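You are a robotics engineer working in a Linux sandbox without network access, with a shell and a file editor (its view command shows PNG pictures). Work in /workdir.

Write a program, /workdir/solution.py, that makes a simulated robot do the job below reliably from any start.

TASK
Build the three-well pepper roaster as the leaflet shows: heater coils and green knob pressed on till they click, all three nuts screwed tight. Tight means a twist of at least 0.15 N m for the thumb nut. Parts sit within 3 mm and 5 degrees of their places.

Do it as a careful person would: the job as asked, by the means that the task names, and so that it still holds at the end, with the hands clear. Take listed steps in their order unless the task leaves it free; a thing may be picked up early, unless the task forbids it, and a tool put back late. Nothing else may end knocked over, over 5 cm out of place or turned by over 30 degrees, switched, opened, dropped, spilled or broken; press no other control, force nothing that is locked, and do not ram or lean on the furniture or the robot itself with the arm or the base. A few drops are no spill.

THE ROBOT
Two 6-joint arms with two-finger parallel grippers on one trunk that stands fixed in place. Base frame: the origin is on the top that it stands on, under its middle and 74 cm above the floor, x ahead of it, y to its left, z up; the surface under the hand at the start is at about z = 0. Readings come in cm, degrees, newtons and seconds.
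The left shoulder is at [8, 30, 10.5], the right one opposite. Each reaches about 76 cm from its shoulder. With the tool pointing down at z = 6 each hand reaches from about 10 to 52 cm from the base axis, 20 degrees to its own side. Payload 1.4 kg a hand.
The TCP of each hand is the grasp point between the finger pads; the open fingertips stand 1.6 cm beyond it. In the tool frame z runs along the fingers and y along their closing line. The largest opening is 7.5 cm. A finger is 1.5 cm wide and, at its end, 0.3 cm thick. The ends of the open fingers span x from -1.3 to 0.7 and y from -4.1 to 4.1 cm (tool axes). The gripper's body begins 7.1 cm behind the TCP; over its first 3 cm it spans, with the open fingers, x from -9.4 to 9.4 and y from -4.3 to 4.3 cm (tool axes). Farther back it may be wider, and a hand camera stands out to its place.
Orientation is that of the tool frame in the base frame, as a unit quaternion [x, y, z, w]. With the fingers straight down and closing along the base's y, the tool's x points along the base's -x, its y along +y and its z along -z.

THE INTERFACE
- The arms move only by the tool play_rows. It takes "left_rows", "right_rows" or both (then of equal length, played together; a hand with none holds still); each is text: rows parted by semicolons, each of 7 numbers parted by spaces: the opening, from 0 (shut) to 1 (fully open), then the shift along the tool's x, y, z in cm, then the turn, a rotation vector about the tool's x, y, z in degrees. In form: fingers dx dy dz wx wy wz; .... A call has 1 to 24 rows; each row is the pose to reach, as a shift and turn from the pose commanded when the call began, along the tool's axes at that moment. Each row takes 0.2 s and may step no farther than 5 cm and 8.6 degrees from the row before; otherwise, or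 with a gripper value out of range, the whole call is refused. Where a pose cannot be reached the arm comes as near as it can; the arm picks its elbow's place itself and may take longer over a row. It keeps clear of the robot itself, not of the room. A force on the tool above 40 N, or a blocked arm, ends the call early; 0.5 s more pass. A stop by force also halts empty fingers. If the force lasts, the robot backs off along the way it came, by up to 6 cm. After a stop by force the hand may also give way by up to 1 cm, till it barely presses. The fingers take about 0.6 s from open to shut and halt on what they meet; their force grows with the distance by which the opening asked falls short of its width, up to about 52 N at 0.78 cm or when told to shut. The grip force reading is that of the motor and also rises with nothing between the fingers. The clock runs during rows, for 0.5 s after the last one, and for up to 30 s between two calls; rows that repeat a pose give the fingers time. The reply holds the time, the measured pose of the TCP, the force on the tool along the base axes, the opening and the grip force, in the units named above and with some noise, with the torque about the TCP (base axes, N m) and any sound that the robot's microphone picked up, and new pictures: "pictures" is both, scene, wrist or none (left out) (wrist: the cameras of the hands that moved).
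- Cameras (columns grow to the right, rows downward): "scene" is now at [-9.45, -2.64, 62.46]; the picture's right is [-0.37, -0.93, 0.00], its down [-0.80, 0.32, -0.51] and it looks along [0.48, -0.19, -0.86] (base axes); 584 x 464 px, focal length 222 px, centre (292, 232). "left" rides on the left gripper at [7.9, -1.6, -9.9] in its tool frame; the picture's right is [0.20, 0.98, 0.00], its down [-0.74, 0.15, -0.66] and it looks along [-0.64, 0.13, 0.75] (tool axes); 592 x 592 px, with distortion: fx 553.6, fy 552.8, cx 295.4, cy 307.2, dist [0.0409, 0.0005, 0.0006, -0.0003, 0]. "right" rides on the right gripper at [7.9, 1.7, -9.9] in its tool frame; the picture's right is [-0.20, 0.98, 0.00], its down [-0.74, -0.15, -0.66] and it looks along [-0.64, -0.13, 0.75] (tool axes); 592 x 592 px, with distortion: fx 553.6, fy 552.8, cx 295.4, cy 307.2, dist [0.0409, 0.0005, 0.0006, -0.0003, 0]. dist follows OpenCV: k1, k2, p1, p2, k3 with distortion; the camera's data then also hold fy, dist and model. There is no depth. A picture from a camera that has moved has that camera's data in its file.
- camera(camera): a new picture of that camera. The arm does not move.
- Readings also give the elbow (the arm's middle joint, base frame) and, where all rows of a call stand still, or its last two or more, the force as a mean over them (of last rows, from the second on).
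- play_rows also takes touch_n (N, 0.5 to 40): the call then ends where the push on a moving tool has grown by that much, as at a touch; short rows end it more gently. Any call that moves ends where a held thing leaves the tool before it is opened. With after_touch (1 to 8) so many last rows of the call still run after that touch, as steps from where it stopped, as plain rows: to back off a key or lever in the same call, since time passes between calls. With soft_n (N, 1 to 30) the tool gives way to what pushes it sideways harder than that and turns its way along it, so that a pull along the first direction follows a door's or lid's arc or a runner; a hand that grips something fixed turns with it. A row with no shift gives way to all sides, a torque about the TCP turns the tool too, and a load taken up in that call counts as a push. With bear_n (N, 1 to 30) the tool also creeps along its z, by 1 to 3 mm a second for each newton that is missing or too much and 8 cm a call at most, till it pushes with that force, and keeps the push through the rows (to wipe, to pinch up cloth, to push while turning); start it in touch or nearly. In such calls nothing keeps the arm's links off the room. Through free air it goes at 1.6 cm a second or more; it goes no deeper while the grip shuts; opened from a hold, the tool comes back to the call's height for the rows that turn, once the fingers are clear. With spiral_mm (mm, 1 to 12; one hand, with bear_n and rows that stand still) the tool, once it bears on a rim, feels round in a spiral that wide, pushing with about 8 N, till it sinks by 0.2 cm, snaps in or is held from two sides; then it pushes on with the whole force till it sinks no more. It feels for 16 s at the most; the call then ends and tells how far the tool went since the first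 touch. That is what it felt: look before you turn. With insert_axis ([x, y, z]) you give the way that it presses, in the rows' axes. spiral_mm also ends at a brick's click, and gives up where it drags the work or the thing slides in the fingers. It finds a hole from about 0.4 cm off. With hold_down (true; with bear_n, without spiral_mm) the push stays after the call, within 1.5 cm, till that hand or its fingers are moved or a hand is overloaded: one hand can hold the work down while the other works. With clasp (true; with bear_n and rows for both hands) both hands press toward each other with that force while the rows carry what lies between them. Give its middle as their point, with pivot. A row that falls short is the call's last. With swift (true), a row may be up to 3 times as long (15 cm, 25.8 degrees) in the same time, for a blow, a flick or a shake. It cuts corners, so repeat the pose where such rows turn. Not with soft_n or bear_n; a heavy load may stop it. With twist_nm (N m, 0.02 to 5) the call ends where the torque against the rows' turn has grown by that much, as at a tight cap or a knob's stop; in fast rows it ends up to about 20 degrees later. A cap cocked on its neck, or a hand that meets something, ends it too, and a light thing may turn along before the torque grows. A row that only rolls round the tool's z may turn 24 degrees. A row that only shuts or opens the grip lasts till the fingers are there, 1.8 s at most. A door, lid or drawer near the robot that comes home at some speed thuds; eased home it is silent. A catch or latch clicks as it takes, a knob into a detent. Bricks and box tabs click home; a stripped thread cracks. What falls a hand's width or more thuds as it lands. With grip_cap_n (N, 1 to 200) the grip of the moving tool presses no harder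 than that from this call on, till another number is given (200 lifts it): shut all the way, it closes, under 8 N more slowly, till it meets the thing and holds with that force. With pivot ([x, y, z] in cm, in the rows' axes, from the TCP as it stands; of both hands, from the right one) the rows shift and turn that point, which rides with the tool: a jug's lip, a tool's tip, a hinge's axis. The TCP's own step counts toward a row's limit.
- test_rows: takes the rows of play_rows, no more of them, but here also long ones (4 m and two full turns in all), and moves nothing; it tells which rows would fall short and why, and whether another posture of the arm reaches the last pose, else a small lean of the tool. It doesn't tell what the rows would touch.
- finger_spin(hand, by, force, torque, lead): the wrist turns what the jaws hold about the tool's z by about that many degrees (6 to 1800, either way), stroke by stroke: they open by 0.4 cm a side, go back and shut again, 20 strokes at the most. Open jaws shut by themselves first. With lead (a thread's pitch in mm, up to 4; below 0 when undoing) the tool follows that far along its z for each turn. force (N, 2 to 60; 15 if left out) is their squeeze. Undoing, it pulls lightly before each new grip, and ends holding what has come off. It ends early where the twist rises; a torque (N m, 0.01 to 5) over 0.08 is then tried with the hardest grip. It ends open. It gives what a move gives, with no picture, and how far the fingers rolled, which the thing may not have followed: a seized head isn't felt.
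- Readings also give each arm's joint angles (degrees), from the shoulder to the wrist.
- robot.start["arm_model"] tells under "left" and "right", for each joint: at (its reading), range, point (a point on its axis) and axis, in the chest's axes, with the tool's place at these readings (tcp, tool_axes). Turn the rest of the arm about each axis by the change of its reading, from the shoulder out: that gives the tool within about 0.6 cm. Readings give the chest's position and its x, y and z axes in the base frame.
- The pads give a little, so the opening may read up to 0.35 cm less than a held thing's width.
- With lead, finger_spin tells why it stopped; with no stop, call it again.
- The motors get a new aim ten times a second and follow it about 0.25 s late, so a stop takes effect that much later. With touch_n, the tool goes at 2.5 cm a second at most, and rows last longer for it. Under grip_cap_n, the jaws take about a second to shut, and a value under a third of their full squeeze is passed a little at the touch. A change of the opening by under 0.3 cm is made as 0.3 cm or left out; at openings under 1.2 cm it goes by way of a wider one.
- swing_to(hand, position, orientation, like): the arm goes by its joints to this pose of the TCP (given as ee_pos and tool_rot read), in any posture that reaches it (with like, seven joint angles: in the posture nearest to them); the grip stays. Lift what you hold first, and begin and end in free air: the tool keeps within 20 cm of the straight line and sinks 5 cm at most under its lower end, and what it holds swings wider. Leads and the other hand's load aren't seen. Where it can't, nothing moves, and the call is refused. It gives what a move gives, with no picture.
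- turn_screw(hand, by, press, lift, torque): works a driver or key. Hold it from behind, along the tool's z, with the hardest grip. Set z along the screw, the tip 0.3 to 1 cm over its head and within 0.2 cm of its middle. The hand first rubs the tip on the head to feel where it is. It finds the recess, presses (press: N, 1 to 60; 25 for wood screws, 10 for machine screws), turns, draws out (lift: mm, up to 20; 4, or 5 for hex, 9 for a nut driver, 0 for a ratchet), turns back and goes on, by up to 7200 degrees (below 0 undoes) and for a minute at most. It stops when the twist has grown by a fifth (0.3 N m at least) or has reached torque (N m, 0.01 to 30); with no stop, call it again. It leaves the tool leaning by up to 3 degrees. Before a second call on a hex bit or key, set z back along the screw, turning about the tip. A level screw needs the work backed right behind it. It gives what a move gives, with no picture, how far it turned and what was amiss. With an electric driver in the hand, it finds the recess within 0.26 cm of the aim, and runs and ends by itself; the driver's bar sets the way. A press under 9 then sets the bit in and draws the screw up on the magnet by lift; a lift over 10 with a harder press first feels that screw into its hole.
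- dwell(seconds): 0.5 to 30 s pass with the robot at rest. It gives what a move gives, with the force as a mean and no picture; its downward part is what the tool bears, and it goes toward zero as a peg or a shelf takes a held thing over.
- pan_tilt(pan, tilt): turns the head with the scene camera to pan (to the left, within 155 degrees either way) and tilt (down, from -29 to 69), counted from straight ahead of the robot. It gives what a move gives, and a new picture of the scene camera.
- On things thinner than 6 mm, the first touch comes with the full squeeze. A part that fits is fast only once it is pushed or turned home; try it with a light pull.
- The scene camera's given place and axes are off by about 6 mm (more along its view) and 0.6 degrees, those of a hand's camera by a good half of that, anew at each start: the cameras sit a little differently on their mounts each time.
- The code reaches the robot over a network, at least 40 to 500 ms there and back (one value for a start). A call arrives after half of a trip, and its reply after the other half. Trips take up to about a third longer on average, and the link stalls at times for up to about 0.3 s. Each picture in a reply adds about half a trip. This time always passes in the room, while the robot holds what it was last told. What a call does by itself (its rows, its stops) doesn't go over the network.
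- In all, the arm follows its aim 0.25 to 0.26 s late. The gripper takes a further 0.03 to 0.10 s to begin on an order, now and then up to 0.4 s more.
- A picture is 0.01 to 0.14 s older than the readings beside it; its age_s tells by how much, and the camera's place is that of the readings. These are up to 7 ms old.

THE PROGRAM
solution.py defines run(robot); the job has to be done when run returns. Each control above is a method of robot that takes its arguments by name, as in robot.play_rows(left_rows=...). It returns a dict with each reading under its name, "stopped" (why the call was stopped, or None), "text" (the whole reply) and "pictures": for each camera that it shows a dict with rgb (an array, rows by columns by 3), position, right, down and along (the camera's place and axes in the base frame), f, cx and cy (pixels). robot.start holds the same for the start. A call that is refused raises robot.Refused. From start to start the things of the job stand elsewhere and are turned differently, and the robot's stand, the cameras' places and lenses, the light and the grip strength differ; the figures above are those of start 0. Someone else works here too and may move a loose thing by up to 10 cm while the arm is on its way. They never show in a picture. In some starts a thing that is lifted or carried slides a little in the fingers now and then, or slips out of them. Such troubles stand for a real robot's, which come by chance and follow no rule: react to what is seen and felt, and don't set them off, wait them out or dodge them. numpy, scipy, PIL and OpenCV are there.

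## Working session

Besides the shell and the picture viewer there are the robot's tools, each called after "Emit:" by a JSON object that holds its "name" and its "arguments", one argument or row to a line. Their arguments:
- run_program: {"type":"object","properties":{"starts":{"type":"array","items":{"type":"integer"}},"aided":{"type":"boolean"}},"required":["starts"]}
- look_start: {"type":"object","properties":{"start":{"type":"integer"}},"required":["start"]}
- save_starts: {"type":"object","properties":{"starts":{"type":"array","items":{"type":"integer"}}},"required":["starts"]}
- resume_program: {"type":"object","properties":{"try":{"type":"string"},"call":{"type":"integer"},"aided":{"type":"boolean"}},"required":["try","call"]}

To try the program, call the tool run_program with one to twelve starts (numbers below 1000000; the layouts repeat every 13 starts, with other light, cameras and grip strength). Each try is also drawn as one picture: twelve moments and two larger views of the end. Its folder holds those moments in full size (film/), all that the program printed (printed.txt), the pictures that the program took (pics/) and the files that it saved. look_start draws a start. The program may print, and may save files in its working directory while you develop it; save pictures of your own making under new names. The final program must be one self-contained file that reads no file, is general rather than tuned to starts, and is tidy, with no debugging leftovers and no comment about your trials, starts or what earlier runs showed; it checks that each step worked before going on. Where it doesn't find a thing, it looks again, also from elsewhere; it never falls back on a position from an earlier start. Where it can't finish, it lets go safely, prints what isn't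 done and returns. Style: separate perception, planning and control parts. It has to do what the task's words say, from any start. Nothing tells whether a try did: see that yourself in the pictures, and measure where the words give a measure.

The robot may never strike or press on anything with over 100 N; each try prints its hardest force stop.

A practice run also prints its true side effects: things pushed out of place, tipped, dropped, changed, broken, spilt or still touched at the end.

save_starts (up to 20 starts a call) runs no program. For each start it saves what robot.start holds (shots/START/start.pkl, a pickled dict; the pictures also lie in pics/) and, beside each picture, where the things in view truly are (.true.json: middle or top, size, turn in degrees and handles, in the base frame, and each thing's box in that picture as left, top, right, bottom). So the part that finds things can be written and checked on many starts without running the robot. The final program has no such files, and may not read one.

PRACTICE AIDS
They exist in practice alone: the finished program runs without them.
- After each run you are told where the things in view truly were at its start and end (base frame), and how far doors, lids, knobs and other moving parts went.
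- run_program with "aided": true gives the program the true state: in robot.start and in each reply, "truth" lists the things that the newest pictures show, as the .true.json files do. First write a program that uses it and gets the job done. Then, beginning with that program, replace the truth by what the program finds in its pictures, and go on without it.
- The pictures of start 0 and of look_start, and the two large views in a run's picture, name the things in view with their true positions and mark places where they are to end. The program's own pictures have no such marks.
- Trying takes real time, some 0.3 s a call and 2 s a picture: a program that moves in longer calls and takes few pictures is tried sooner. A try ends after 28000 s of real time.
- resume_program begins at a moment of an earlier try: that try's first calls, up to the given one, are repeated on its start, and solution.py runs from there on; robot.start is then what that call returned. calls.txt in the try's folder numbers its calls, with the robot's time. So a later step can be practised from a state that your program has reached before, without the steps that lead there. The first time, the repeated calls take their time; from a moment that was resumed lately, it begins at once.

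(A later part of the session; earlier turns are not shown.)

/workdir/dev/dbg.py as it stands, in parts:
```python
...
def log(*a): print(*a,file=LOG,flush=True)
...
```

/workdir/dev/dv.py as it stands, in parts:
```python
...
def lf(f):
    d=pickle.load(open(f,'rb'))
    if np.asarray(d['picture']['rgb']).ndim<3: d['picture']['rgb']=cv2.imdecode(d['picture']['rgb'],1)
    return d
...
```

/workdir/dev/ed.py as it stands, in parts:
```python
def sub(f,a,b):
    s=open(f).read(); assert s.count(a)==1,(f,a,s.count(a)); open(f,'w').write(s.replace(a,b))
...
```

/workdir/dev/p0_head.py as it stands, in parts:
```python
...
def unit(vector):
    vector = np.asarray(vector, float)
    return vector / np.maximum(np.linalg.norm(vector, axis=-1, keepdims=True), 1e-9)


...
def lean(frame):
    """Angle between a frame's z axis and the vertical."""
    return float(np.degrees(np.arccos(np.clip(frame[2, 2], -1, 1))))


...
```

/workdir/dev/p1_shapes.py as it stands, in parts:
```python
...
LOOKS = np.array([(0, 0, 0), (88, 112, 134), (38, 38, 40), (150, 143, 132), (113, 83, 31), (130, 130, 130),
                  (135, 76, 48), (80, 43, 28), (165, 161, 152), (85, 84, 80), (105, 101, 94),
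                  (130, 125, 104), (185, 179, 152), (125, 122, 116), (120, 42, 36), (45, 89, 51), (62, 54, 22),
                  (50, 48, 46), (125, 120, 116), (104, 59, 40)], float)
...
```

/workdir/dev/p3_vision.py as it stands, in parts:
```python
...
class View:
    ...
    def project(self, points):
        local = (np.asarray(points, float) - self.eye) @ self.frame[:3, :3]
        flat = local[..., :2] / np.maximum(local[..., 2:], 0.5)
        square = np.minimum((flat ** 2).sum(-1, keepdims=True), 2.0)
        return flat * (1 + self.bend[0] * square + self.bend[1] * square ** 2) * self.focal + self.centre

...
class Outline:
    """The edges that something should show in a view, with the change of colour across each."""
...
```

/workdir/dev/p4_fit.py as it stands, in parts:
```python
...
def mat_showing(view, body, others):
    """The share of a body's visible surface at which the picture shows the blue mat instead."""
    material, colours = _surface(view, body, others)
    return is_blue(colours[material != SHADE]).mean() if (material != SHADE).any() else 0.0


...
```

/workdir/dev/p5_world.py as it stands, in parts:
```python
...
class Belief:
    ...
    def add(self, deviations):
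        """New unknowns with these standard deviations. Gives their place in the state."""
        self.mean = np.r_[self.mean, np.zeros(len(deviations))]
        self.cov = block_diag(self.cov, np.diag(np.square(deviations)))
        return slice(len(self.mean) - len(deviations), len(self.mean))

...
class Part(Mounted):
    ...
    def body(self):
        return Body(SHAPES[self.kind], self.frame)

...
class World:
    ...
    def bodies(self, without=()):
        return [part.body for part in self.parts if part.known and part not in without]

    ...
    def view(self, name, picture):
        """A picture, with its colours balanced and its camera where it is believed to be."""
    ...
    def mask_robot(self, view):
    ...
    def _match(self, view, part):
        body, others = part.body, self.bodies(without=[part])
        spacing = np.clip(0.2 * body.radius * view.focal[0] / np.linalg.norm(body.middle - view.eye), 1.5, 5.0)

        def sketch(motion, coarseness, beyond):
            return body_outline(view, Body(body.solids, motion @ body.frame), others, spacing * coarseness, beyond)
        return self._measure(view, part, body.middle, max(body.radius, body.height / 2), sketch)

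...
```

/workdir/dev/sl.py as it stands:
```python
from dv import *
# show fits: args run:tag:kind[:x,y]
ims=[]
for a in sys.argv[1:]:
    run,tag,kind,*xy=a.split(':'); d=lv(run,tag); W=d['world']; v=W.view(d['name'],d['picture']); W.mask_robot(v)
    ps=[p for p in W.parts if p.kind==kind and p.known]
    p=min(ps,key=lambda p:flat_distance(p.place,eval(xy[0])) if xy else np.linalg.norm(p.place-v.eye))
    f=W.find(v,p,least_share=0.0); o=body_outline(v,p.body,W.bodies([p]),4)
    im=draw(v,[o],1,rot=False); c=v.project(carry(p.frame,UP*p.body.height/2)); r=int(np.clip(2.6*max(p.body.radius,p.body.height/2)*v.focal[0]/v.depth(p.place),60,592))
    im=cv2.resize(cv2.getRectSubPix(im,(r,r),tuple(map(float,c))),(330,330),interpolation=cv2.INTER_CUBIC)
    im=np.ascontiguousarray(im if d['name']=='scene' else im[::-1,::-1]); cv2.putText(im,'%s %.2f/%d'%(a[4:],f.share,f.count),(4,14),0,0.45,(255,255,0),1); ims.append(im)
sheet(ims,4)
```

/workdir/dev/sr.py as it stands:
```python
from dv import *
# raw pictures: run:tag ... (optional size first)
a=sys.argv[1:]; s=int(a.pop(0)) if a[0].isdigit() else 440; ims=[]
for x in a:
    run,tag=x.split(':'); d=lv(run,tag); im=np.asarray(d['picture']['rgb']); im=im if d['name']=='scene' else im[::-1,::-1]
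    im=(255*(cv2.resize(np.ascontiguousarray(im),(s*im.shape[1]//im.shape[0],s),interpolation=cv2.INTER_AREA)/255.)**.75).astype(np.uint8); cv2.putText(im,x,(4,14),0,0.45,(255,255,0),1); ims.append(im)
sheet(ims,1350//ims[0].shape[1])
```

```bash
cd /workdir/dev; cat p3_vision.py p4_fit.py
```

```text
# ======================================================================================
# Perception: cameras, and fitting the parts' outlines to the pictures
# ======================================================================================
OPPONENT = np.array([[0.25, 0.35, 0.15], [1.0, -1.0, 0.0], [0.5, 0.5, -1.0]])


class View:
    """One picture with its camera. `frame` has the picture's right, down and along as axes.

    `cover` holds for each pixel how far the camera sees before the robot is in the way.
    """

    def __init__(self, picture):
        axes = np.array([picture["right"], picture["down"], picture["along"]], float).T
        left, _, right = np.linalg.svd(axes)
        self.frame = pose(picture["position"], left @ right)
        self.focal = np.array([picture["f"], picture.get("fy", picture["f"])], float)
        self.centre = np.array([picture["cx"], picture["cy"]], float)
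        self.bend = np.array(picture.get("dist", np.zeros(5)), float)
        self.rgb = np.asarray(picture["rgb"], np.float32)
        self.cover = np.full(self.rgb.shape[:2], np.inf, np.float32)
        self.camera = self.colour = None

    def mat_gain(self):
        """The gains that give the blue mat its usual colour, or None with too little of it in view."""
        red, green, blue = self.rgb[::3, ::3].reshape(-1, 3).T
        mat = (blue > 1.25 * red) & (green > 1.08 * red) & (blue > 1.05 * green) & (blue > 70)
        if mat.mean() < 0.08:
            return None
        mat &= blue >= np.median(blue[mat])
        return LOOKS[MAT] / [np.median(channel[mat]) for channel in (red, green, blue)]

    def balance(self, gain):
        self.rgb = self.rgb * np.asarray(gain, np.float32)
        self.colour = cv2.GaussianBlur(self.rgb, (0, 0), 0.7) @ OPPONENT.T.astype(np.float32)

    @property
    def eye(self):
        return self.frame[:3, 3]

    def depth(self, points):
        return (np.asarray(points, float) - self.eye) @ self.frame[:3, 2]

    def project(self, points):
        local = (np.asarray(points, float) - self.eye) @ self.frame[:3, :3]
        flat = local[..., :2] / np.maximum(local[..., 2:], 0.5)
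        square = np.minimum((flat ** 2).sum(-1, keepdims=True), 2.0)
        return flat * (1 + self.bend[0] * square + self.bend[1] * square ** 2) * self.focal + self.centre

    def rays(self, pixels):
        bent = (np.asarray(pixels, float) - self.centre) / self.focal
        flat = bent
        for _ in range(3):
            square = (flat ** 2).sum(-1, keepdims=True)
            flat = bent / (1 + self.bend[0] * square + self.bend[1] * square ** 2)
        return unit(np.concatenate([flat, np.ones_like(flat[..., :1])], -1)) @ self.frame[:3, :3].T

    def on_level(self, pixels, height):
        rays = self.rays(pixels)
        return self.eye + rays * (height - self.eye[2]) / np.minimum(rays[..., 2:], -1e-3)

    @property
    def hidden(self):
        return self.cover < np.inf

    def sight(self, pixels, border=4):
        """How far the camera sees at these pixels: not at all outside the picture."""
        rows, columns = self.cover.shape
        inside = ((pixels > border) & (pixels < np.array([columns, rows]) - 1 - border)).all(-1)
        index = np.where(inside[..., None], np.round(pixels), 0).astype(int)
        return np.where(inside, self.cover[index[..., 1], index[..., 0]], 0.0)

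    def covers(self, body):
        """Whether a fair share of a body lies in the picture."""
        middle = body.middle
        margin = 0.6 * max(body.radius, body.height / 2) * self.focal / max(self.depth(middle), 1)
        return self.depth(middle) > 2 and (np.abs(self.project(middle) - self.centre) < self.centre + margin).all()

    def silhouette(self, blocks=(), capsules=()):
        """The pixels that these blocks (rows of cross sections) and capsules cover."""
        mask = np.zeros(self.cover.shape, np.uint8)
        for block in blocks:
            for piece in zip(block, block[1:]):
                piece = np.vstack(piece)
                if self.depth(piece).min() > 1:
                    cv2.fillConvexPoly(mask, cv2.convexHull(np.int32(16 * self.project(piece))), 1, shift=4)
        for start, end, radius in capsules:
            middles = np.linspace(start, end, 2 + int(3 * np.linalg.norm(end - start) / radius))
            for middle, depth in zip(middles, self.depth(middles)):
                if depth > radius:
                    size = self.focal[0] * radius * np.linalg.norm(middle - self.eye) / depth ** 2
                    cv2.circle(mask, tuple(int(v) for v in self.project(middle)), int(size), 1, -1)
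        return mask

    def distances(self, blocks):
        """For each pixel, the distance to the nearest of these blocks."""
        result = np.full(self.cover.shape, np.inf, np.float32)
        for block in blocks:
            for piece in zip(block, block[1:]):
                rows, columns = np.nonzero(self.silhouette([piece]))
                planes = ConvexHull(np.vstack(piece)).equations
                along = self.rays(np.c_[columns, rows]) @ planes[:, :3].T
                ahead = -(planes[:, :3] @ self.eye + planes[:, 3]) / np.minimum(along, -1e-6)
                farthest = np.linalg.norm(np.vstack(piece) - self.eye, axis=1).max()
                enter = np.clip(np.where(along < 0, ahead, 0).max(1, initial=0), 0, farthest)
                result[rows, columns] = np.minimum(result[rows, columns], enter)
        return result

    def sample(self, image, pixels):
        pixels = pixels.astype(np.float32)
        return cv2.remap(image, pixels[..., 0], pixels[..., 1], cv2.INTER_LINEAR, borderMode=cv2.BORDER_REPLICATE)


def _inside_cylinder(origin, rays, x, y, radius):
    """Where rays enter and leave an endless upright cylinder."""
    ox, oy = origin[0] - x, origin[1] - y
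    a = rays[:, 0] ** 2 + rays[:, 1] ** 2 + 1e-12
    b = ox * rays[:, 0] + oy * rays[:, 1]
    square = b * b - a * (ox * ox + oy * oy - radius * radius)
    root = np.sqrt(np.maximum(square, 0))
    return np.where(square > 0, (-b - root) / a, np.inf), np.where(square > 0, (-b + root) / a, -np.inf)


def cast(eye, rays, bodies):
    """Distance and material of what each ray meets first."""
    distance = np.where(rays[:, 2] < -1e-3, -eye[2] / np.minimum(rays[:, 2], -1e-3), 1e3)
    ground = eye + rays * distance[:, None]
    material = np.where((rays[:, 2] < -1e-3) & (ground[:, 0] < MAT_REACH), MAT, UNKNOWN)
    distance = distance + 3.0
    for body in bodies:
        origin = carry(inverse(body.frame), eye)
        local = rays @ body.frame[:3, :3]
        slope = np.where(np.abs(local[:, 2]) < 1e-9, 1e-9, local[:, 2])
        for solid in body.solids:
            looks = solid.looks if abs(body.frame[2, 2]) > 0.5 else solid.lying
            enter, leave = _inside_cylinder(origin, local, solid.x, solid.y, solid.radius)
            low, high = (solid.foot - origin[2]) / slope, (solid.top - origin[2]) / slope
            face = np.minimum(low, high)
            hit, last = np.maximum(enter, face), np.minimum(leave, np.maximum(low, high))
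            look = np.where(enter > face, looks[1], looks[0])
            for x, y, radius in solid.holes:
                enter, leave = _inside_cylinder(origin, local, x, y, radius)
                through = (enter < hit) & (hit < leave)
                hit, look = np.where(through, leave, hit), np.where(through, looks[2], look)
            nearer = (hit < last) & (hit > 0) & (hit < distance)
            distance, material = np.where(nearer, hit, distance), np.where(nearer, look, material)
    return distance, material


def _outline_points(view, body, spacing):
    """Points, tangents and roughness along a body's rims and silhouettes, about `spacing` pixels apart."""
    origin = carry(inverse(body.frame), view.eye)
    points, tangents, roughness = [], [], []
    for solid in body.solids:
        if not solid.outlined:
            continue
        offset = origin - [solid.x, solid.y, (solid.foot + solid.top) / 2]
        step = spacing * max(np.linalg.norm(offset) - solid.radius / 2, 4.0) / view.focal[0]
        circles = [(solid.x, solid.y, solid.radius + 0.002)] + [(x, y, r - 0.002) for x, y, r in solid.holes]
        for x, y, radius in circles:
            angles = np.linspace(0, 2 * np.pi, max(10, int(2 * np.pi * radius / step)), endpoint=False)
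            for height in (solid.foot + 0.002, solid.top + 0.002):
                points.append(np.c_[x + radius * np.cos(angles), y + radius * np.sin(angles), 0 * angles + height])
                tangents.append(np.c_[-np.sin(angles), np.cos(angles), 0 * angles])
        away = np.hypot(offset[0], offset[1])
        if away > solid.radius * 1.05:
            count = max(1, int((solid.top - solid.foot) / step))
            heights = solid.foot + (np.arange(count) + 0.5) / count * (solid.top - solid.foot)
            for side in (-1, 1):
                angle = np.arctan2(offset[1], offset[0]) + side * np.arccos(solid.radius / away)
                foot = np.array([solid.x, solid.y]) + (solid.radius + 0.002) * np.array([np.cos(angle), np.sin(angle)])
                points.append(np.c_[np.tile(foot, (count, 1)), heights])
                tangents.append(np.tile(UP, (count, 1)))
        roughness += [solid.rough] * (sum(map(len, points)) - len(roughness))
    return carry(body.frame, np.vstack(points)), np.vstack(tangents) @ body.frame[:3, :3].T, np.array(roughness)


class Outline:
    """The edges that something should show in a view, with the change of colour across each."""

    def __init__(self, view, points, normals, contrast, unsure, roughness=0.0):
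        self.view, self.points, self.normals, self.unsure = view, points, normals, unsure
        self.pixels, self.contrast = view.project(points), unit(contrast)
        self.away = np.linalg.norm(points - view.eye, axis=1)[:, None]
        self.slack = np.hypot(1.0, roughness * view.focal[0] / self.away[:, 0])
        self.expected = np.where(unsure, 30.0, np.linalg.norm(contrast, axis=1))

    def __len__(self):
        return len(self.points)

    def strength(self, change):
        """How well changes of colour (edge, position, channel) agree with the expected ones."""
        along = (change * self.contrast[:, None]).sum(-1)
        size = np.linalg.norm(change, axis=-1)
        agreeing = np.maximum(along, 0) ** 3 / (size ** 2 + 1e-6)
        return np.where(self.unsure[:, None], 0.6 * size, agreeing)

    def search(self, reach):
        """Offset along each normal to the best edge in the picture, and a weight for it."""
        steps = np.arange(-reach - 1.5, reach + 1.6, 0.5)
        spots = self.pixels[:, None] + steps[None, :, None] * self.normals[:, None]
        along = np.c_[self.normals[:, 1], -self.normals[:, 0]][:, None]
        colours = sum(self.view.sample(self.view.colour, spots + k * along) for k in (-1.5, 0, 1.5)) / 3
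        strength = self.strength(colours[:, 4:] - colours[:, :-4]) * (self.view.sight(spots[:, 2:-2], 1) > self.away)
        steps = steps[2:-2]
        peak = (strength[:, 1:-1] >= strength[:, :-2]) & (strength[:, 1:-1] > strength[:, 2:])
        merit = np.tanh(strength[:, 1:-1] / (0.25 * self.expected[:, None] + 5))
        best = np.argmax(peak * merit * np.exp(-0.5 * (steps[1:-1] / (0.8 * reach)) ** 2), axis=1)
        index = np.arange(len(best))
        before, at, after = (strength[index, best + k] for k in range(3))
        offset = steps[best + 1] + 0.25 * (before - after) / np.minimum(before - 2 * at + after, -1e-6)
        weight = peak[index, best] * np.clip((at - 3.0) / (0.12 * self.expected + 4), 0, 1)
        return np.where(weight > 0, offset, 0.0), weight * np.where(self.unsure, 0.5, 1.0)

    def slopes(self, pivot):
        """Pixels that each edge moves along its normal for each component of a twist about the pivot."""
        pull = np.stack([((self.view.project(self.points + 0.01 * axis) - self.pixels) * self.normals).sum(1)
                         for axis in np.eye(3)], 1) / 0.01
        return np.c_[pull, np.radians(np.cross(self.points - pivot, pull))]


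def _normals(view, points, tangents):
    along = unit(view.project(points + 0.01 * tangents) - view.project(points))
    return np.c_[-along[:, 1], along[:, 0]]


def body_outline(view, body, others, spacing, beyond=False):
    """The edges of a body that the others leave in view; with `beyond`, also those just out of sight."""
    points, tangents, roughness = _outline_points(view, body, spacing)
    pixels = view.project(points)
    away = np.linalg.norm(points - view.eye, axis=1)
    keep = (np.abs(pixels - view.centre) < view.centre + 60).all(-1) if beyond else view.sight(pixels) > away
    keep &= view.depth(points) > 2
    points, tangents, roughness, pixels, away = (found[keep] for found in (points, tangents, roughness, pixels, away))
    normals = _normals(view, points, tangents)
    rays = np.vstack([unit(points - view.eye), view.rays(pixels - 1.2 * normals), view.rays(pixels + 1.2 * normals)])
    distance, material = (found.reshape(3, -1) for found in cast(view.eye, rays, [body] + others))
    sight = view.sight(pixels)
    material = np.where((sight > away) & (sight < distance), BLACK, material)
    contrast = (LOOKS[material[2]] - LOOKS[material[1]]) @ OPPONENT.T
    unsure = SHINY[material[1]] | SHINY[material[2]]
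    keep = ((distance[0] > away - 0.06) & (material[1] != material[2])
            & (unsure | (np.linalg.norm(contrast, axis=1) > 14)))
    return Outline(view, points[keep], normals[keep], contrast[keep], unsure[keep], roughness[keep])


def finger_outline(view, blocks, spacing):
    """The silhouette of the dark fingers' ends."""
    edges = [(block[level, k], block[level + 1, k]) for block in blocks for level in range(3) for k in range(4)]
    edges += [(block[0, k], block[0, k - 1]) for block in blocks for k in range(4)]
    counts = [1 + int(40 * np.linalg.norm(end - start) / spacing) for start, end in edges]
    points = np.vstack([np.linspace(*edge, count + 2)[1:-1] for edge, count in zip(edges, counts)])
    normals = _normals(view, points, np.repeat([unit(end - start) for start, end in edges], counts, axis=0))
    mask, pixels = view.silhouette(blocks).astype(np.float32), view.project(points)
    step = (view.sample(mask, (pixels - 2.5 * normals)[None]) - view.sample(mask, (pixels + 2.5 * normals)[None]))[0]
    keep = (np.abs(step) > 0.8) & (view.sight(pixels) > 0)
    contrast = step[keep, None] * ((LOOKS[MAT] - LOOKS[BLACK]) @ OPPONENT.T * (1, 0.5, 0.5))
    return Outline(view, points[keep], normals[keep], contrast, np.zeros(keep.sum(), bool))


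EDGE_NOISE = 2.0


class Fit:
    """Result of laying an outline on a picture: the twist found, its covariance, and the share of edges seen."""

    def __init__(self, twist, spread, share=0.0, count=0.0, merit=-1e3):
        self.twist, self.spread, self.share, self.count, self.merit = twist, spread, share, count, merit


def _first_guesses(outline, pivot, root, count=3):
    """Slides the outline over the picture, the three ways in which it is least certain, and keeps the best twists."""
    if len(outline) < 8:
        return [np.zeros(6)]
    view, pick = outline.view, np.linspace(0, len(outline) - 1, min(len(outline), 200)).astype(int)
    points, pixels = outline.points[pick], outline.pixels[pick]
    flow = 100 * np.stack([view.project(carry(twist_motion(0.01 * column, pivot), points)) - pixels
                           for column in root.T], -1)
    _, sizes, ways = np.linalg.svd(flow.reshape(-1, 6) / np.sqrt(len(pick)), full_matrices=False)
    if sizes[0] < 2.5:
        return [np.zeros(6)]
    axes = [np.linspace(-2.6, 2.6, 2 * min(int(2.6 * size / 3.0), most) + 1) if size > 2 else np.zeros(1)
            for size, most in zip(sizes, (24, 24, 2))]
    grid = np.stack(np.meshgrid(*axes, indexing="ij"), -1)
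    draws = grid.reshape(-1, 3) @ ways[:3]
    spots = pixels[:, None] + (flow @ draws.T).transpose(0, 2, 1)
    soft = cv2.GaussianBlur(view.colour, (0, 0), 1.6)
    step = 2.8 * outline.normals[pick][:, None]
    change = view.sample(soft, spots + step) - view.sample(soft, spots - step)
    outline.contrast, outline.unsure = outline.contrast[pick], outline.unsure[pick]
    merit = np.tanh(outline.strength(change) / (0.4 * outline.expected[pick, None] + 6)) - 0.15
    merit = merit * (view.sight(spots) > outline.away[pick]) * np.where(outline.unsure, 0.4, 1.0)[:, None]
    merit = ndimage.gaussian_filter(merit.sum(0).reshape(grid.shape[:3]), (0.6, 0.6, 0)) * np.exp(-0.03 * (grid ** 2).sum(-1))
    peaks = np.flatnonzero(merit == ndimage.maximum_filter(merit, 3))
    peaks = peaks[np.argsort(-merit.ravel()[peaks])][:count]
    return [root @ draws[k] for k in peaks if merit.ravel()[k] >= 0.6 * merit.max()] or [np.zeros(6)]


def _refine(sketch, pivot, spread, twist, reaches):
    """Gauss-Newton steps that draw the outline onto the picture's edges, against the prior."""
    prior = np.linalg.inv(spread)
    for reach in reaches:
        outline = sketch(twist_motion(twist, pivot), 1.0 if reach < 4 else 1.4, False)
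        if not len(outline):
            return Fit(twist, spread)
        offsets, weights = outline.search(reach + outline.slack.mean() - 1)
        offsets, slopes = offsets / outline.slack, outline.slopes(pivot + twist[:3]) / outline.slack[:, None]
        step = np.zeros(6)
        for scale in np.geomspace(reach, max(0.3 * reach, 0.8), 5):
            trust = weights / (1 + ((offsets - slopes @ step) / scale) ** 2) ** 2 / (EDGE_NOISE * max(scale, 1.0)) ** 2
            normal = slopes.T @ (trust[:, None] * slopes) + prior
            step = np.linalg.solve(normal, slopes.T @ (trust * offsets) - prior @ twist)
        twist = np.r_[twist[:3] + step[:3], turn_vector(turn(step[3:]) @ turn(twist[3:]))]
    due = np.where(outline.unsure, 0.5, 1.0).sum()
    seen = (weights * np.exp(-0.5 * ((offsets - slopes @ step) / 1.2) ** 2)).sum()
    return Fit(twist, np.linalg.inv(normal), seen / due, seen, seen - 0.25 * due - 0.5 * twist @ prior @ twist)


def fit_outline(sketch, pivot, spread):
    """The twist about the pivot that lays `sketch(motion, coarseness, beyond)` best on its picture."""
    starts = _first_guesses(sketch(np.eye(4), 1.2, True), pivot, np.linalg.cholesky(spread))
    best = max((_refine(sketch, pivot, spread, start, (8, 5, 4, 3)) for start in starts), key=lambda fit: fit.merit)
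    return _refine(sketch, pivot, spread, best.twist, (3, 2.5))


# ======================================================================================
# Perception: searching a picture for a part that stands anywhere on the table
# ======================================================================================
TABLE_X, TABLE_Y = (1.0, 60.0), (-85.0, 62.0)
UNSEEN, FAINT = 0.3, (UNKNOWN, STEEL, SHADE, BRASS_SIDE)


def table_grid(step):
    return np.stack(np.meshgrid(np.arange(*TABLE_X, step), np.arange(*TABLE_Y, step), [0.0], indexing="ij"), -1)[:, :, 0]


def _tone(rgb):
    """Two measures of hue and one of brightness."""
    logs = np.log(rgb + 10.0)
    return np.stack([logs[..., 0] - logs[..., 1], logs[..., 2] - logs[..., 1], logs[..., 1]], -1)


def likeness(tones, material):
    """How much each pixel looks like a material, from 0 to 1."""
    tone = _tone(LOOKS[material])
    tolerance = np.r_[0.09 + 0.25 * np.abs(tone[:2]), 0.5]
    return np.exp(-0.5 * (((tones - tone) / tolerance) ** 2).sum(-1)).astype(np.float32)


def _probes(body, elevation):
    """Points on and just beside a body over the origin, with their materials, as seen from the +x side."""
    middle, axes = body.middle, about_y(-elevation)
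    steps = np.linspace(-1.25, 1.25, 25) * np.hypot(body.radius, body.height / 2)
    targets = middle + (steps[:, None, None] * axes[:, 1] + steps[None, :, None] * axes[:, 2]).reshape(-1, 3)
    eye = middle + 50 * axes[:, 0]
    distance, material = cast(eye, unit(targets - eye), [body])
    on_body = (material != MAT) & (material != UNKNOWN)
    square = on_body.reshape(25, 25)
    beside = (ndimage.binary_dilation(square, iterations=2) & ~ndimage.binary_dilation(square)).ravel()
    beside |= (ndimage.binary_fill_holes(square) & ~square).ravel()
    points = np.where(on_body[:, None], eye + unit(targets - eye) * distance[:, None], targets)
    groups = [(look, points[material == look]) for look in set(material[on_body]) if look not in FAINT]
    groups = [(look, found) for look, found in groups if len(found) >= 0.04 * on_body.sum()] + [(MAT, points[beside])]
    return [(look, found[np.linspace(0, len(found) - 1, min(len(found), 30)).astype(int)]) for look, found in groups]


def yaws_of(kind, tilt):
    """Enough yaws to try a part at, as far as they make a difference."""
    return range(0, 360, 30) if tilt % 180 else range(0, PERIOD.get(kind, 20), 20)


def likely_poses(view, kind, tilt, free, count):
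    """Poses on the table at which the picture has this kind's colours, each after its score, best first."""
    body = Body(SHAPES[kind], resting(kind, tilt))
    grid = table_grid(np.clip(body.radius / 4.5, 0.3, 1.3))
    middles = grid + body.middle
    sight = unit(view.eye - middles)
    usable = (view.depth(middles) > 5) & (np.abs(view.project(middles) - view.centre) < view.centre).all(-1) & free(grid)
    elevations = np.round(np.degrees(np.arcsin(sight[..., 2])) / 12) * 12
    tones, maps = _tone(cv2.GaussianBlur(view.rgb, (0, 0), 0.8)), {}
    scores, yaws = np.zeros(usable.shape), np.zeros(usable.shape)
    for elevation in np.unique(elevations[usable]):
        cells = usable & (elevations == elevation)
        toward = unit(sight[cells] * (1, 1, 0))
        axes = np.stack([toward, np.cross(UP, toward), np.broadcast_to(UP, toward.shape)], 1)
        for yaw in yaws_of(kind, tilt):
            logs, weights, hidden = 0.0, 0.0, 0.0
            for look, points in _probes(Body(body.solids, pose(rotation=about_z(yaw)) @ body.frame), elevation):
                if look not in maps:
                    maps[look] = np.pad(np.where(view.hidden, UNSEEN, likeness(tones, look)), 1, constant_values=UNSEEN)
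                pixels = view.project(grid[cells][:, None] + points @ axes) + 1.5
                pixels = np.clip(pixels, 0, np.array(maps[look].shape[::-1]) - 1).astype(int)
                seen = maps[look][pixels[..., 1], pixels[..., 0]]
                weight = np.sqrt(len(points))
                logs, weights = logs + weight * np.log(seen.mean(1) + 0.02), weights + weight
                hidden = hidden + weight * np.isclose(seen, UNSEEN).mean(1)
            score = np.exp(logs / weights) * (hidden < 0.45 * weights)
            yaws[cells] = np.where(score > scores[cells], yaw + np.degrees(np.arctan2(toward[:, 1], toward[:, 0])),
                                   yaws[cells])
            scores[cells] = np.maximum(score, scores[cells])
    peaks = np.argwhere((scores == ndimage.maximum_filter(scores, 7)) & (scores > 0.3))
    peaks = sorted(map(tuple, peaks), key=lambda peak: -scores[peak])[:count]
    return [(scores[peak], pose(grid[peak], about_z(yaws[peak])) @ body.frame) for peak in peaks]


def _surface(view, body, others):
    """The materials of a body's visible surface, and the colours that the picture has there."""
    steps = np.linspace(-1, 1, 61) * np.hypot(body.radius, body.height / 2)
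    targets = (body.middle + steps[:, None, None] * view.frame[:3, 0] + steps[:, None] * view.frame[:3, 1]).reshape(-1, 3)
    rays, pixels = unit(targets - view.eye), view.project(targets)
    distance, material = cast(view.eye, rays, [body])
    shown = (~np.isin(material, (MAT, UNKNOWN, STEEL)) & (distance < cast(view.eye, rays, others)[0])
             & (view.sight(pixels) > distance))
    soft = cv2.GaussianBlur(view.rgb, (0, 0), 0.025 * body.radius * view.focal[0] / max(view.depth(body.middle), 5))
    return material[shown], view.sample(soft, pixels[None])[0, shown]


def in_the_open(view, body, others):
    """The share of a body that the others do not hide."""
    return len(_surface(view, body, others)[0]) / max(len(_surface(view, body, [])[0]), 1)


def is_blue(colours):
    return (colours[..., 2] > 1.25 * colours[..., 0]) & (colours[..., 2] > 1.05 * colours[..., 1])


def mat_showing(view, body, others):
    """The share of a body's visible surface at which the picture shows the blue mat instead."""
    material, colours = _surface(view, body, others)
    return is_blue(colours[material != SHADE]).mean() if (material != SHADE).any() else 0.0


def shading_error(view, body, others):
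    """How badly the light and dark patches in the picture agree with those that a body should show."""
    material, colours = _surface(view, body, others)
    errors = np.log((colours.sum(1) + 30) / (LOOKS[material].sum(1) + 30))
    return np.abs(errors - np.median(errors)).mean() if len(errors) else 1.0


def box_showing(view, frame):
    """How well a view bears out the dark control box of a base at this pose, from -1 to 1."""
    spots = carry(frame, [SHAFT + (x, y, 2.2) for x in (-1.2, 0, 1.0) for y in (-1.1, 1.1)])
    pixels = view.project(spots)
    tones = _tone(view.sample(view.rgb, pixels[None])[0])
    return np.mean((likeness(tones, BLACK) - likeness(tones, MAT)) * (view.sight(pixels) > 1e3))
```

```bash
cd /workdir/dev; python sl.py 030_start0:090:knob 030_start0:092:knob 030_start11:044:knob 030_start11:048:knob 030_start11:050:knob 030_start0:135:knob 030_start2:056:knob 030_start7:130:knob 2>&1 | tail -3; cp /tmp/m1.png /tmp/m2.png; python sr.py 330 030_start0:055 030_start0:057 030_start6:039 030_start6:042 030_start2:038 030_start2:042 030_start7:153 030_start7:057
```

```text
(no output)
```

View /tmp/m2.png

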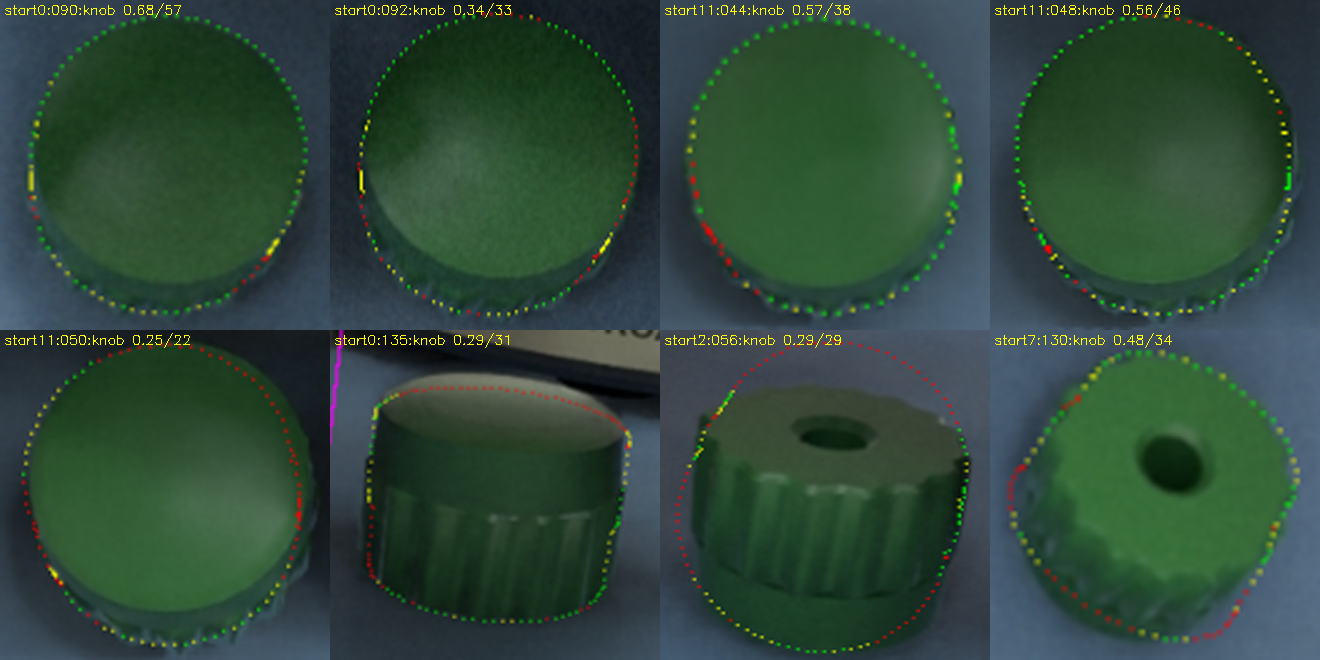

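View /tmp/m1.png

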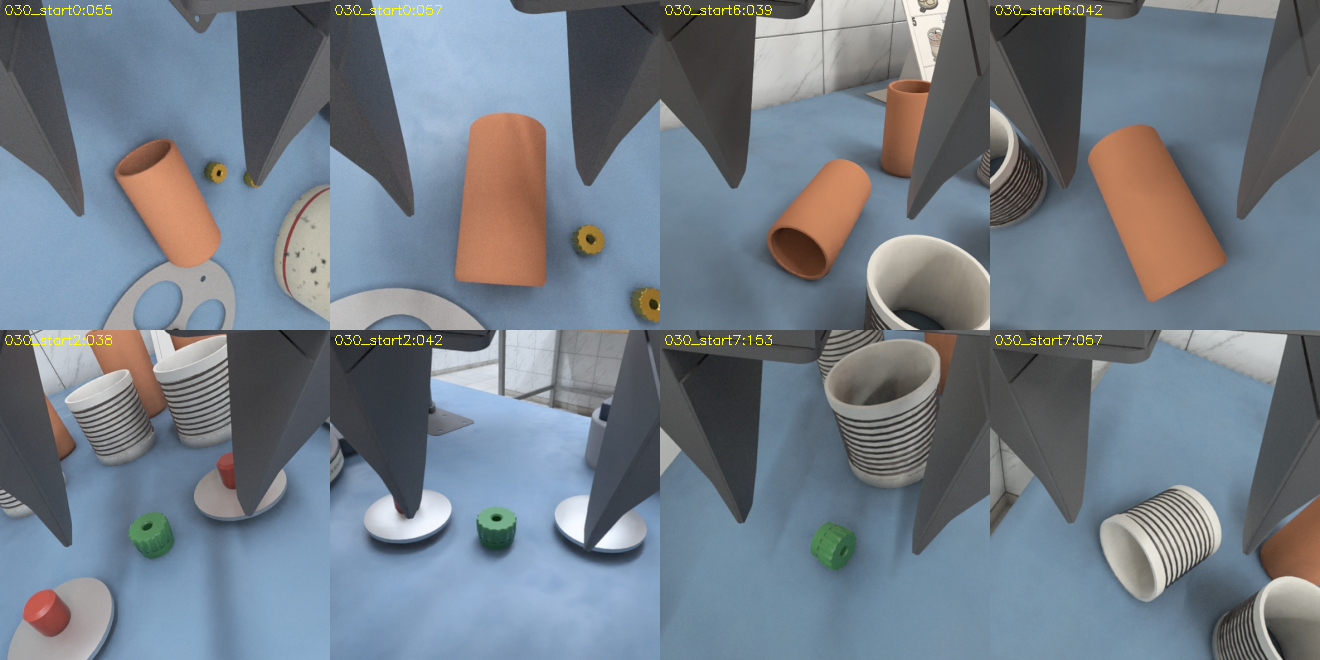

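```bash
cd /workdir/dev; cat > /tmp/k1.py <<'E'
import sys; sys.path.insert(0,'/workdir/dev')
from dv import *
import re
sys.modules['solmod']=sys.modules['dv']
L=[]
for f in sorted(glob.glob('/workdir/runs/0[23][0-9]_*/log.txt')):
    run=f.split('/')[-2]
    if int(run[:3])<26: continue
    seen=set()
    for l in open(f):
        m=re.match(r'\s+(\d+)_(left|right) knob (\S+)/(\d+)',l)
        if m and m[1] not in seen: seen.add(m[1]); L.append((run,m[1],m[2],float(m[3])))
print(len(L))
pickle.dump(L,open('/tmp/knobviews.pkl','wb'))
rows=[]
for run,tag,cam,sh in L:
    d=lf(f'/workdir/runs/{run}/v{tag}_{cam}.pkl'); W=d['world']
    p=[p for p in W.parts if p.kind=='knob'][0]
    if not p.known or lean(p.frame)>30: continue
    v=W.view(d['name'],d['picture']); W.mask_robot(v)
    if np.linalg.norm(v.eye-p.place)>22: continue
    r=[]
    for g in [(45,89,51),(55,110,60),(62,124,70),(70,138,80)]:
        LOOKS[GREEN]=g; r.append(W._match(v,p).share)
    rows.append(r+[mat_showing(v,p.body,W.bodies([p]))]); print(run,tag,p.carrier.__class__.__name__,'%.0f'%np.linalg.norm(v.eye-p.place),np.array(rows[-1]))
print(np.mean(rows,0),np.percentile(rows,10,axis=0))
E
python /tmp/k1.py | tail -70
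```

```text
028_start7 1078 NoneType 16 [0.64 0.78 0.81 0.81 0.  ]
028_start7 1080 NoneType 15 [0.44 0.62 0.74 0.81 0.  ]
028_start7 1097 NoneType 20 [0.5  0.72 0.82 0.87 0.01]
028_start7 1099 NoneType 16 [0.63 0.76 0.78 0.77 0.  ]
028_start7 1101 NoneType 15 [0.41 0.61 0.69 0.75 0.  ]
028_start7 1117 NoneType 20 [0.57 0.76 0.85 0.87 0.  ]
028_start7 1119 NoneType 16 [0.64 0.78 0.82 0.82 0.  ]
028_start7 1121 NoneType 15 [0.44 0.62 0.73 0.79 0.  ]
028_start7 1143 NoneType 20 [0.51 0.73 0.84 0.88 0.05]
028_start7 1145 NoneType 16 [0.63 0.72 0.72 0.72 0.  ]
028_start7 1147 NoneType 15 [0.47 0.66 0.73 0.76 0.  ]
028_start7 1150 Hand 15 [0.82 0.75 0.67 0.6  0.01]
028_start7 1152 Hand 15 [0.6  0.53 0.48 0.45 0.  ]
028_start7 1155 Hand 15 [0.55 0.52 0.5  0.48 0.  ]
028_start7 1157 Hand 15 [0.56 0.52 0.5  0.48 0.  ]
028_start7 1165 Part 17 [0.87 0.82 0.8  0.78 0.  ]
028_start8 1016 NoneType 20 [0.59 0.7  0.74 0.75 0.12]
028_start8 1020 NoneType 16 [0.62 0.64 0.63 0.56 0.01]
028_start8 1022 NoneType 14 [0.38 0.45 0.47 0.47 0.01]
028_start8 1035 NoneType 20 [0.47 0.58 0.63 0.64 0.04]
028_start8 1038 NoneType 17 [0.53 0.52 0.51 0.48 0.  ]
028_start8 1040 NoneType 15 [0.23 0.35 0.4  0.42 0.01]
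028_start8 1056 NoneType 20 [0.41 0.64 0.74 0.8  0.05]
028_start8 1069 NoneType 19 [0.38 0.62 0.69 0.71 0.04]
028_start8 1085 NoneType 20 [0.47 0.62 0.68 0.7  0.02]
028_start8 1087 NoneType 16 [0.62 0.64 0.61 0.55 0.01]
028_start8 1089 NoneType 15 [0.36 0.47 0.5  0.48 0.02]
028_start8 1102 NoneType 20 [0.45 0.57 0.62 0.62 0.02]
028_start8 1118 NoneType 20 [0.47 0.68 0.75 0.79 0.03]
028_start8 1120 NoneType 16 [0.64 0.68 0.69 0.64 0.02]
028_start8 1122 NoneType 15 [0.35 0.5  0.56 0.57 0.  ]
028_start8 1137 NoneType 19 [0.54 0.68 0.73 0.74 0.04]
028_start8 1139 NoneType 17 [0.59 0.63 0.63 0.6  0.01]
028_start8 1141 NoneType 15 [0.38 0.51 0.6  0.64 0.01]
028_start8 1157 NoneType 19 [0.51 0.66 0.71 0.73 0.03]
028_start8 1159 NoneType 16 [0.62 0.64 0.61 0.55 0.01]
028_start8 1161 NoneType 15 [0.49 0.55 0.56 0.52 0.01]
028_start8 1164 Hand 15 [0.69 0.53 0.38 0.29 0.02]
028_start8 1166 Hand 15 [0.44 0.23 0.12 0.09 0.  ]
028_start8 1169 Hand 15 [0.57 0.26 0.13 0.1  0.  ]
028_start8 1171 Hand 15 [0.48 0.2  0.09 0.06 0.  ]
028_start8 1181 Part 16 [0.71 0.66 0.64 0.62 0.  ]
029_start6 019 NoneType 18 [0. 0. 0. 0. 1.]
029_start8 083 NoneType 19 [0.7  0.75 0.73 0.7  0.11]
029_start8 086 NoneType 16 [0.68 0.71 0.69 0.65 0.01]
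029_start8 088 NoneType 14 [0.47 0.56 0.59 0.57 0.  ]
029_start8 092 Hand 14 [0.73 0.52 0.39 0.34 0.  ]
029_start8 148 NoneType 21 [0.83 0.8  0.75 0.7  0.11]
030_start0 087 NoneType 19 [0.65 0.69 0.7  0.7  0.05]
030_start0 090 NoneType 16 [0.68 0.67 0.65 0.59 0.03]
030_start0 092 NoneType 14 [0.2  0.34 0.43 0.45 0.05]
030_start11 044 NoneType 20 [0.57 0.68 0.72 0.73 0.26]
030_start11 048 NoneType 17 [0.56 0.63 0.63 0.62 0.02]
030_start11 050 NoneType 15 [0.25 0.34 0.42 0.49 0.01]
030_start11 063 NoneType 21 [0.85 0.72 0.65 0.58 0.09]
030_start11 083 NoneType 21 [0.87 0.73 0.64 0.58 0.04]
030_start11 102 NoneType 22 [0.85 0.72 0.64 0.58 0.04]
030_start2 023 NoneType 19 [0.64 0.81 0.87 0.85 0.16]
030_start2 025 NoneType 16 [0.76 0.81 0.79 0.76 0.01]
030_start2 027 NoneType 14 [0.52 0.63 0.68 0.69 0.  ]
030_start2 030 Hand 14 [0.78 0.74 0.64 0.53 0.  ]
030_start4 048 NoneType 21 [0.83 0.82 0.74 0.6  0.07]
030_start4 050 NoneType 20 [0.64 0.49 0.34 0.22 0.03]
030_start7 113 NoneType 20 [0.62 0.81 0.88 0.87 0.05]
030_start7 116 NoneType 16 [0.7  0.8  0.84 0.82 0.02]
030_start7 118 NoneType 15 [0.48 0.61 0.69 0.76 0.  ]
030_start7 121 Hand 15 [0.83 0.91 0.87 0.76 0.  ]
030_start7 167 Hand 13 [0.44 0.44 0.4  0.34 0.  ]
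030_start7 177 NoneType 21 [0.94 0.86 0.78 0.17 0.38]
[0.58 0.61 0.61 0.59 0.04] [0.38 0.34 0.36 0.2  0.  ]
```

```bash
cd /workdir/dev; cat ed.py; cat > /tmp/e.py <<'E'
import sys; sys.path.insert(0,'/workdir/dev')
from ed import *
sub('p3_vision.py','''    """The edges that something should show in a view, with the change of colour across each."""

    def __init__(self, view, points, normals, contrast, unsure, roughness=0.0):
        self.view, self.points, self.normals, self.unsure = view, points, normals, unsure
        self.pixels, self.contrast = view.project(points), unit(contrast)
''','''    """The edges that something should show in a view, with the change of colour across each.

    `stress` is how much brightness and the two measures of hue count.
    """

    def __init__(self, view, points, normals, contrast, unsure, roughness=0.0, stress=1.0):
        self.view, self.points, self.normals, self.unsure, self.stress = view, points, normals, unsure, stress
        contrast = contrast * stress
        self.pixels, self.contrast = view.project(points), unit(contrast)
''')
sub('p3_vision.py','''        along = (change * self.contrast[:, None]).sum(-1)
''','''        change = change * self.stress
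        along = (change * self.contrast[:, None]).sum(-1)
''')
sub('p3_vision.py','''    return Outline(view, points[keep], normals[keep], contrast[keep], unsure[keep], roughness[keep])
''','''    stress = BY_HUE if GREEN in body.solids[0].looks else 1.0
    return Outline(view, points[keep], normals[keep], contrast[keep], unsure[keep], roughness[keep], stress)
''')
sub('p3_vision.py','''[0.5, 0.5, -1.0]])
''','''[0.5, 0.5, -1.0]])
BY_HUE = np.array([0.2, 1.0, 1.0])
''')
E
python /tmp/e.py; sed -i 's/for g in \[(45,89,51),(55,110,60),(62,124,70),(70,138,80)\]:/for g in [(1,1,1),(0.5,1,1),(0.25,1,1),(0.1,1,1),(0.25,1.3,1.3)]:/; s/LOOKS\[GREEN\]=g/BY_HUE[:]=g/' /tmp/k1.py; python /tmp/k1.py | tail -70 | awk 'NR%2==0'
```

```text
def sub(f,a,b):
    s=open(f).read(); assert s.count(a)==1,(f,a,s.count(a)); open(f,'w').write(s.replace(a,b))
def between(f,a,b,new):
    s=open(f).read(); i=s.index(a); j=s.index(b,i+1) if b else len(s); open(f,'w').write(s[:i]+new+s[j:])
028_start7 1080 NoneType 15 [0.44 0.73 0.84 0.86 0.89 0.  ]
028_start7 1099 NoneType 16 [0.63 0.8  0.84 0.85 0.87 0.  ]
028_start7 1117 NoneType 20 [0.57 0.85 0.91 0.92 0.94 0.  ]
028_start7 1121 NoneType 15 [0.44 0.72 0.83 0.84 0.87 0.  ]
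028_start7 1145 NoneType 16 [0.63 0.78 0.83 0.84 0.87 0.  ]
028_start7 1150 Hand 15 [0.82 0.83 0.83 0.83 0.87 0.01]
028_start7 1155 Hand 15 [0.55 0.58 0.61 0.62 0.68 0.  ]
028_start7 1165 Part 17 [0.87 0.85 0.84 0.84 0.91 0.  ]
028_start8 1020 NoneType 16 [0.62 0.65 0.66 0.67 0.71 0.01]
028_start8 1035 NoneType 20 [0.47 0.66 0.71 0.72 0.76 0.04]
028_start8 1040 NoneType 15 [0.23 0.41 0.48 0.51 0.59 0.01]
028_start8 1069 NoneType 19 [0.38 0.73 0.78 0.79 0.83 0.04]
028_start8 1087 NoneType 16 [0.62 0.64 0.64 0.64 0.69 0.01]
028_start8 1102 NoneType 20 [0.45 0.65 0.73 0.74 0.78 0.02]
028_start8 1120 NoneType 16 [0.64 0.7  0.71 0.7  0.76 0.02]
028_start8 1137 NoneType 19 [0.54 0.75 0.81 0.81 0.84 0.04]
028_start8 1141 NoneType 15 [0.38 0.58 0.68 0.7  0.74 0.01]
028_start8 1159 NoneType 16 [0.62 0.65 0.67 0.67 0.73 0.01]
028_start8 1164 Hand 15 [0.69 0.65 0.63 0.64 0.72 0.02]
028_start8 1169 Hand 15 [0.57 0.38 0.34 0.34 0.43 0.  ]
028_start8 1181 Part 16 [0.71 0.64 0.63 0.63 0.73 0.  ]
029_start8 083 NoneType 19 [0.7  0.75 0.75 0.74 0.79 0.11]
029_start8 088 NoneType 14 [0.47 0.58 0.64 0.65 0.72 0.  ]
029_start8 148 NoneType 21 [0.83 0.83 0.83 0.83 0.87 0.11]
030_start0 090 NoneType 16 [0.68 0.7  0.71 0.71 0.77 0.03]
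030_start11 044 NoneType 20 [0.57 0.74 0.81 0.82 0.84 0.26]
030_start11 050 NoneType 15 [0.25 0.43 0.55 0.6  0.66 0.01]
030_start11 083 NoneType 21 [0.87 0.8  0.79 0.79 0.84 0.04]
030_start2 023 NoneType 19 [0.64 0.88 0.89 0.88 0.91 0.16]
030_start2 027 NoneType 14 [0.52 0.7  0.77 0.77 0.82 0.  ]
030_start4 048 NoneType 21 [0.83 0.84 0.84 0.84 0.88 0.07]
030_start7 113 NoneType 20 [0.62 0.87 0.89 0.88 0.91 0.05]
030_start7 118 NoneType 15 [0.48 0.67 0.8  0.83 0.86 0.  ]
030_start7 167 Hand 13 [0.44 0.44 0.4  0.38 0.44 0.  ]
[0.58 0.67 0.7  0.71 0.75 0.04] [0.38 0.42 0.45 0.45 0.53 0.  ]
```

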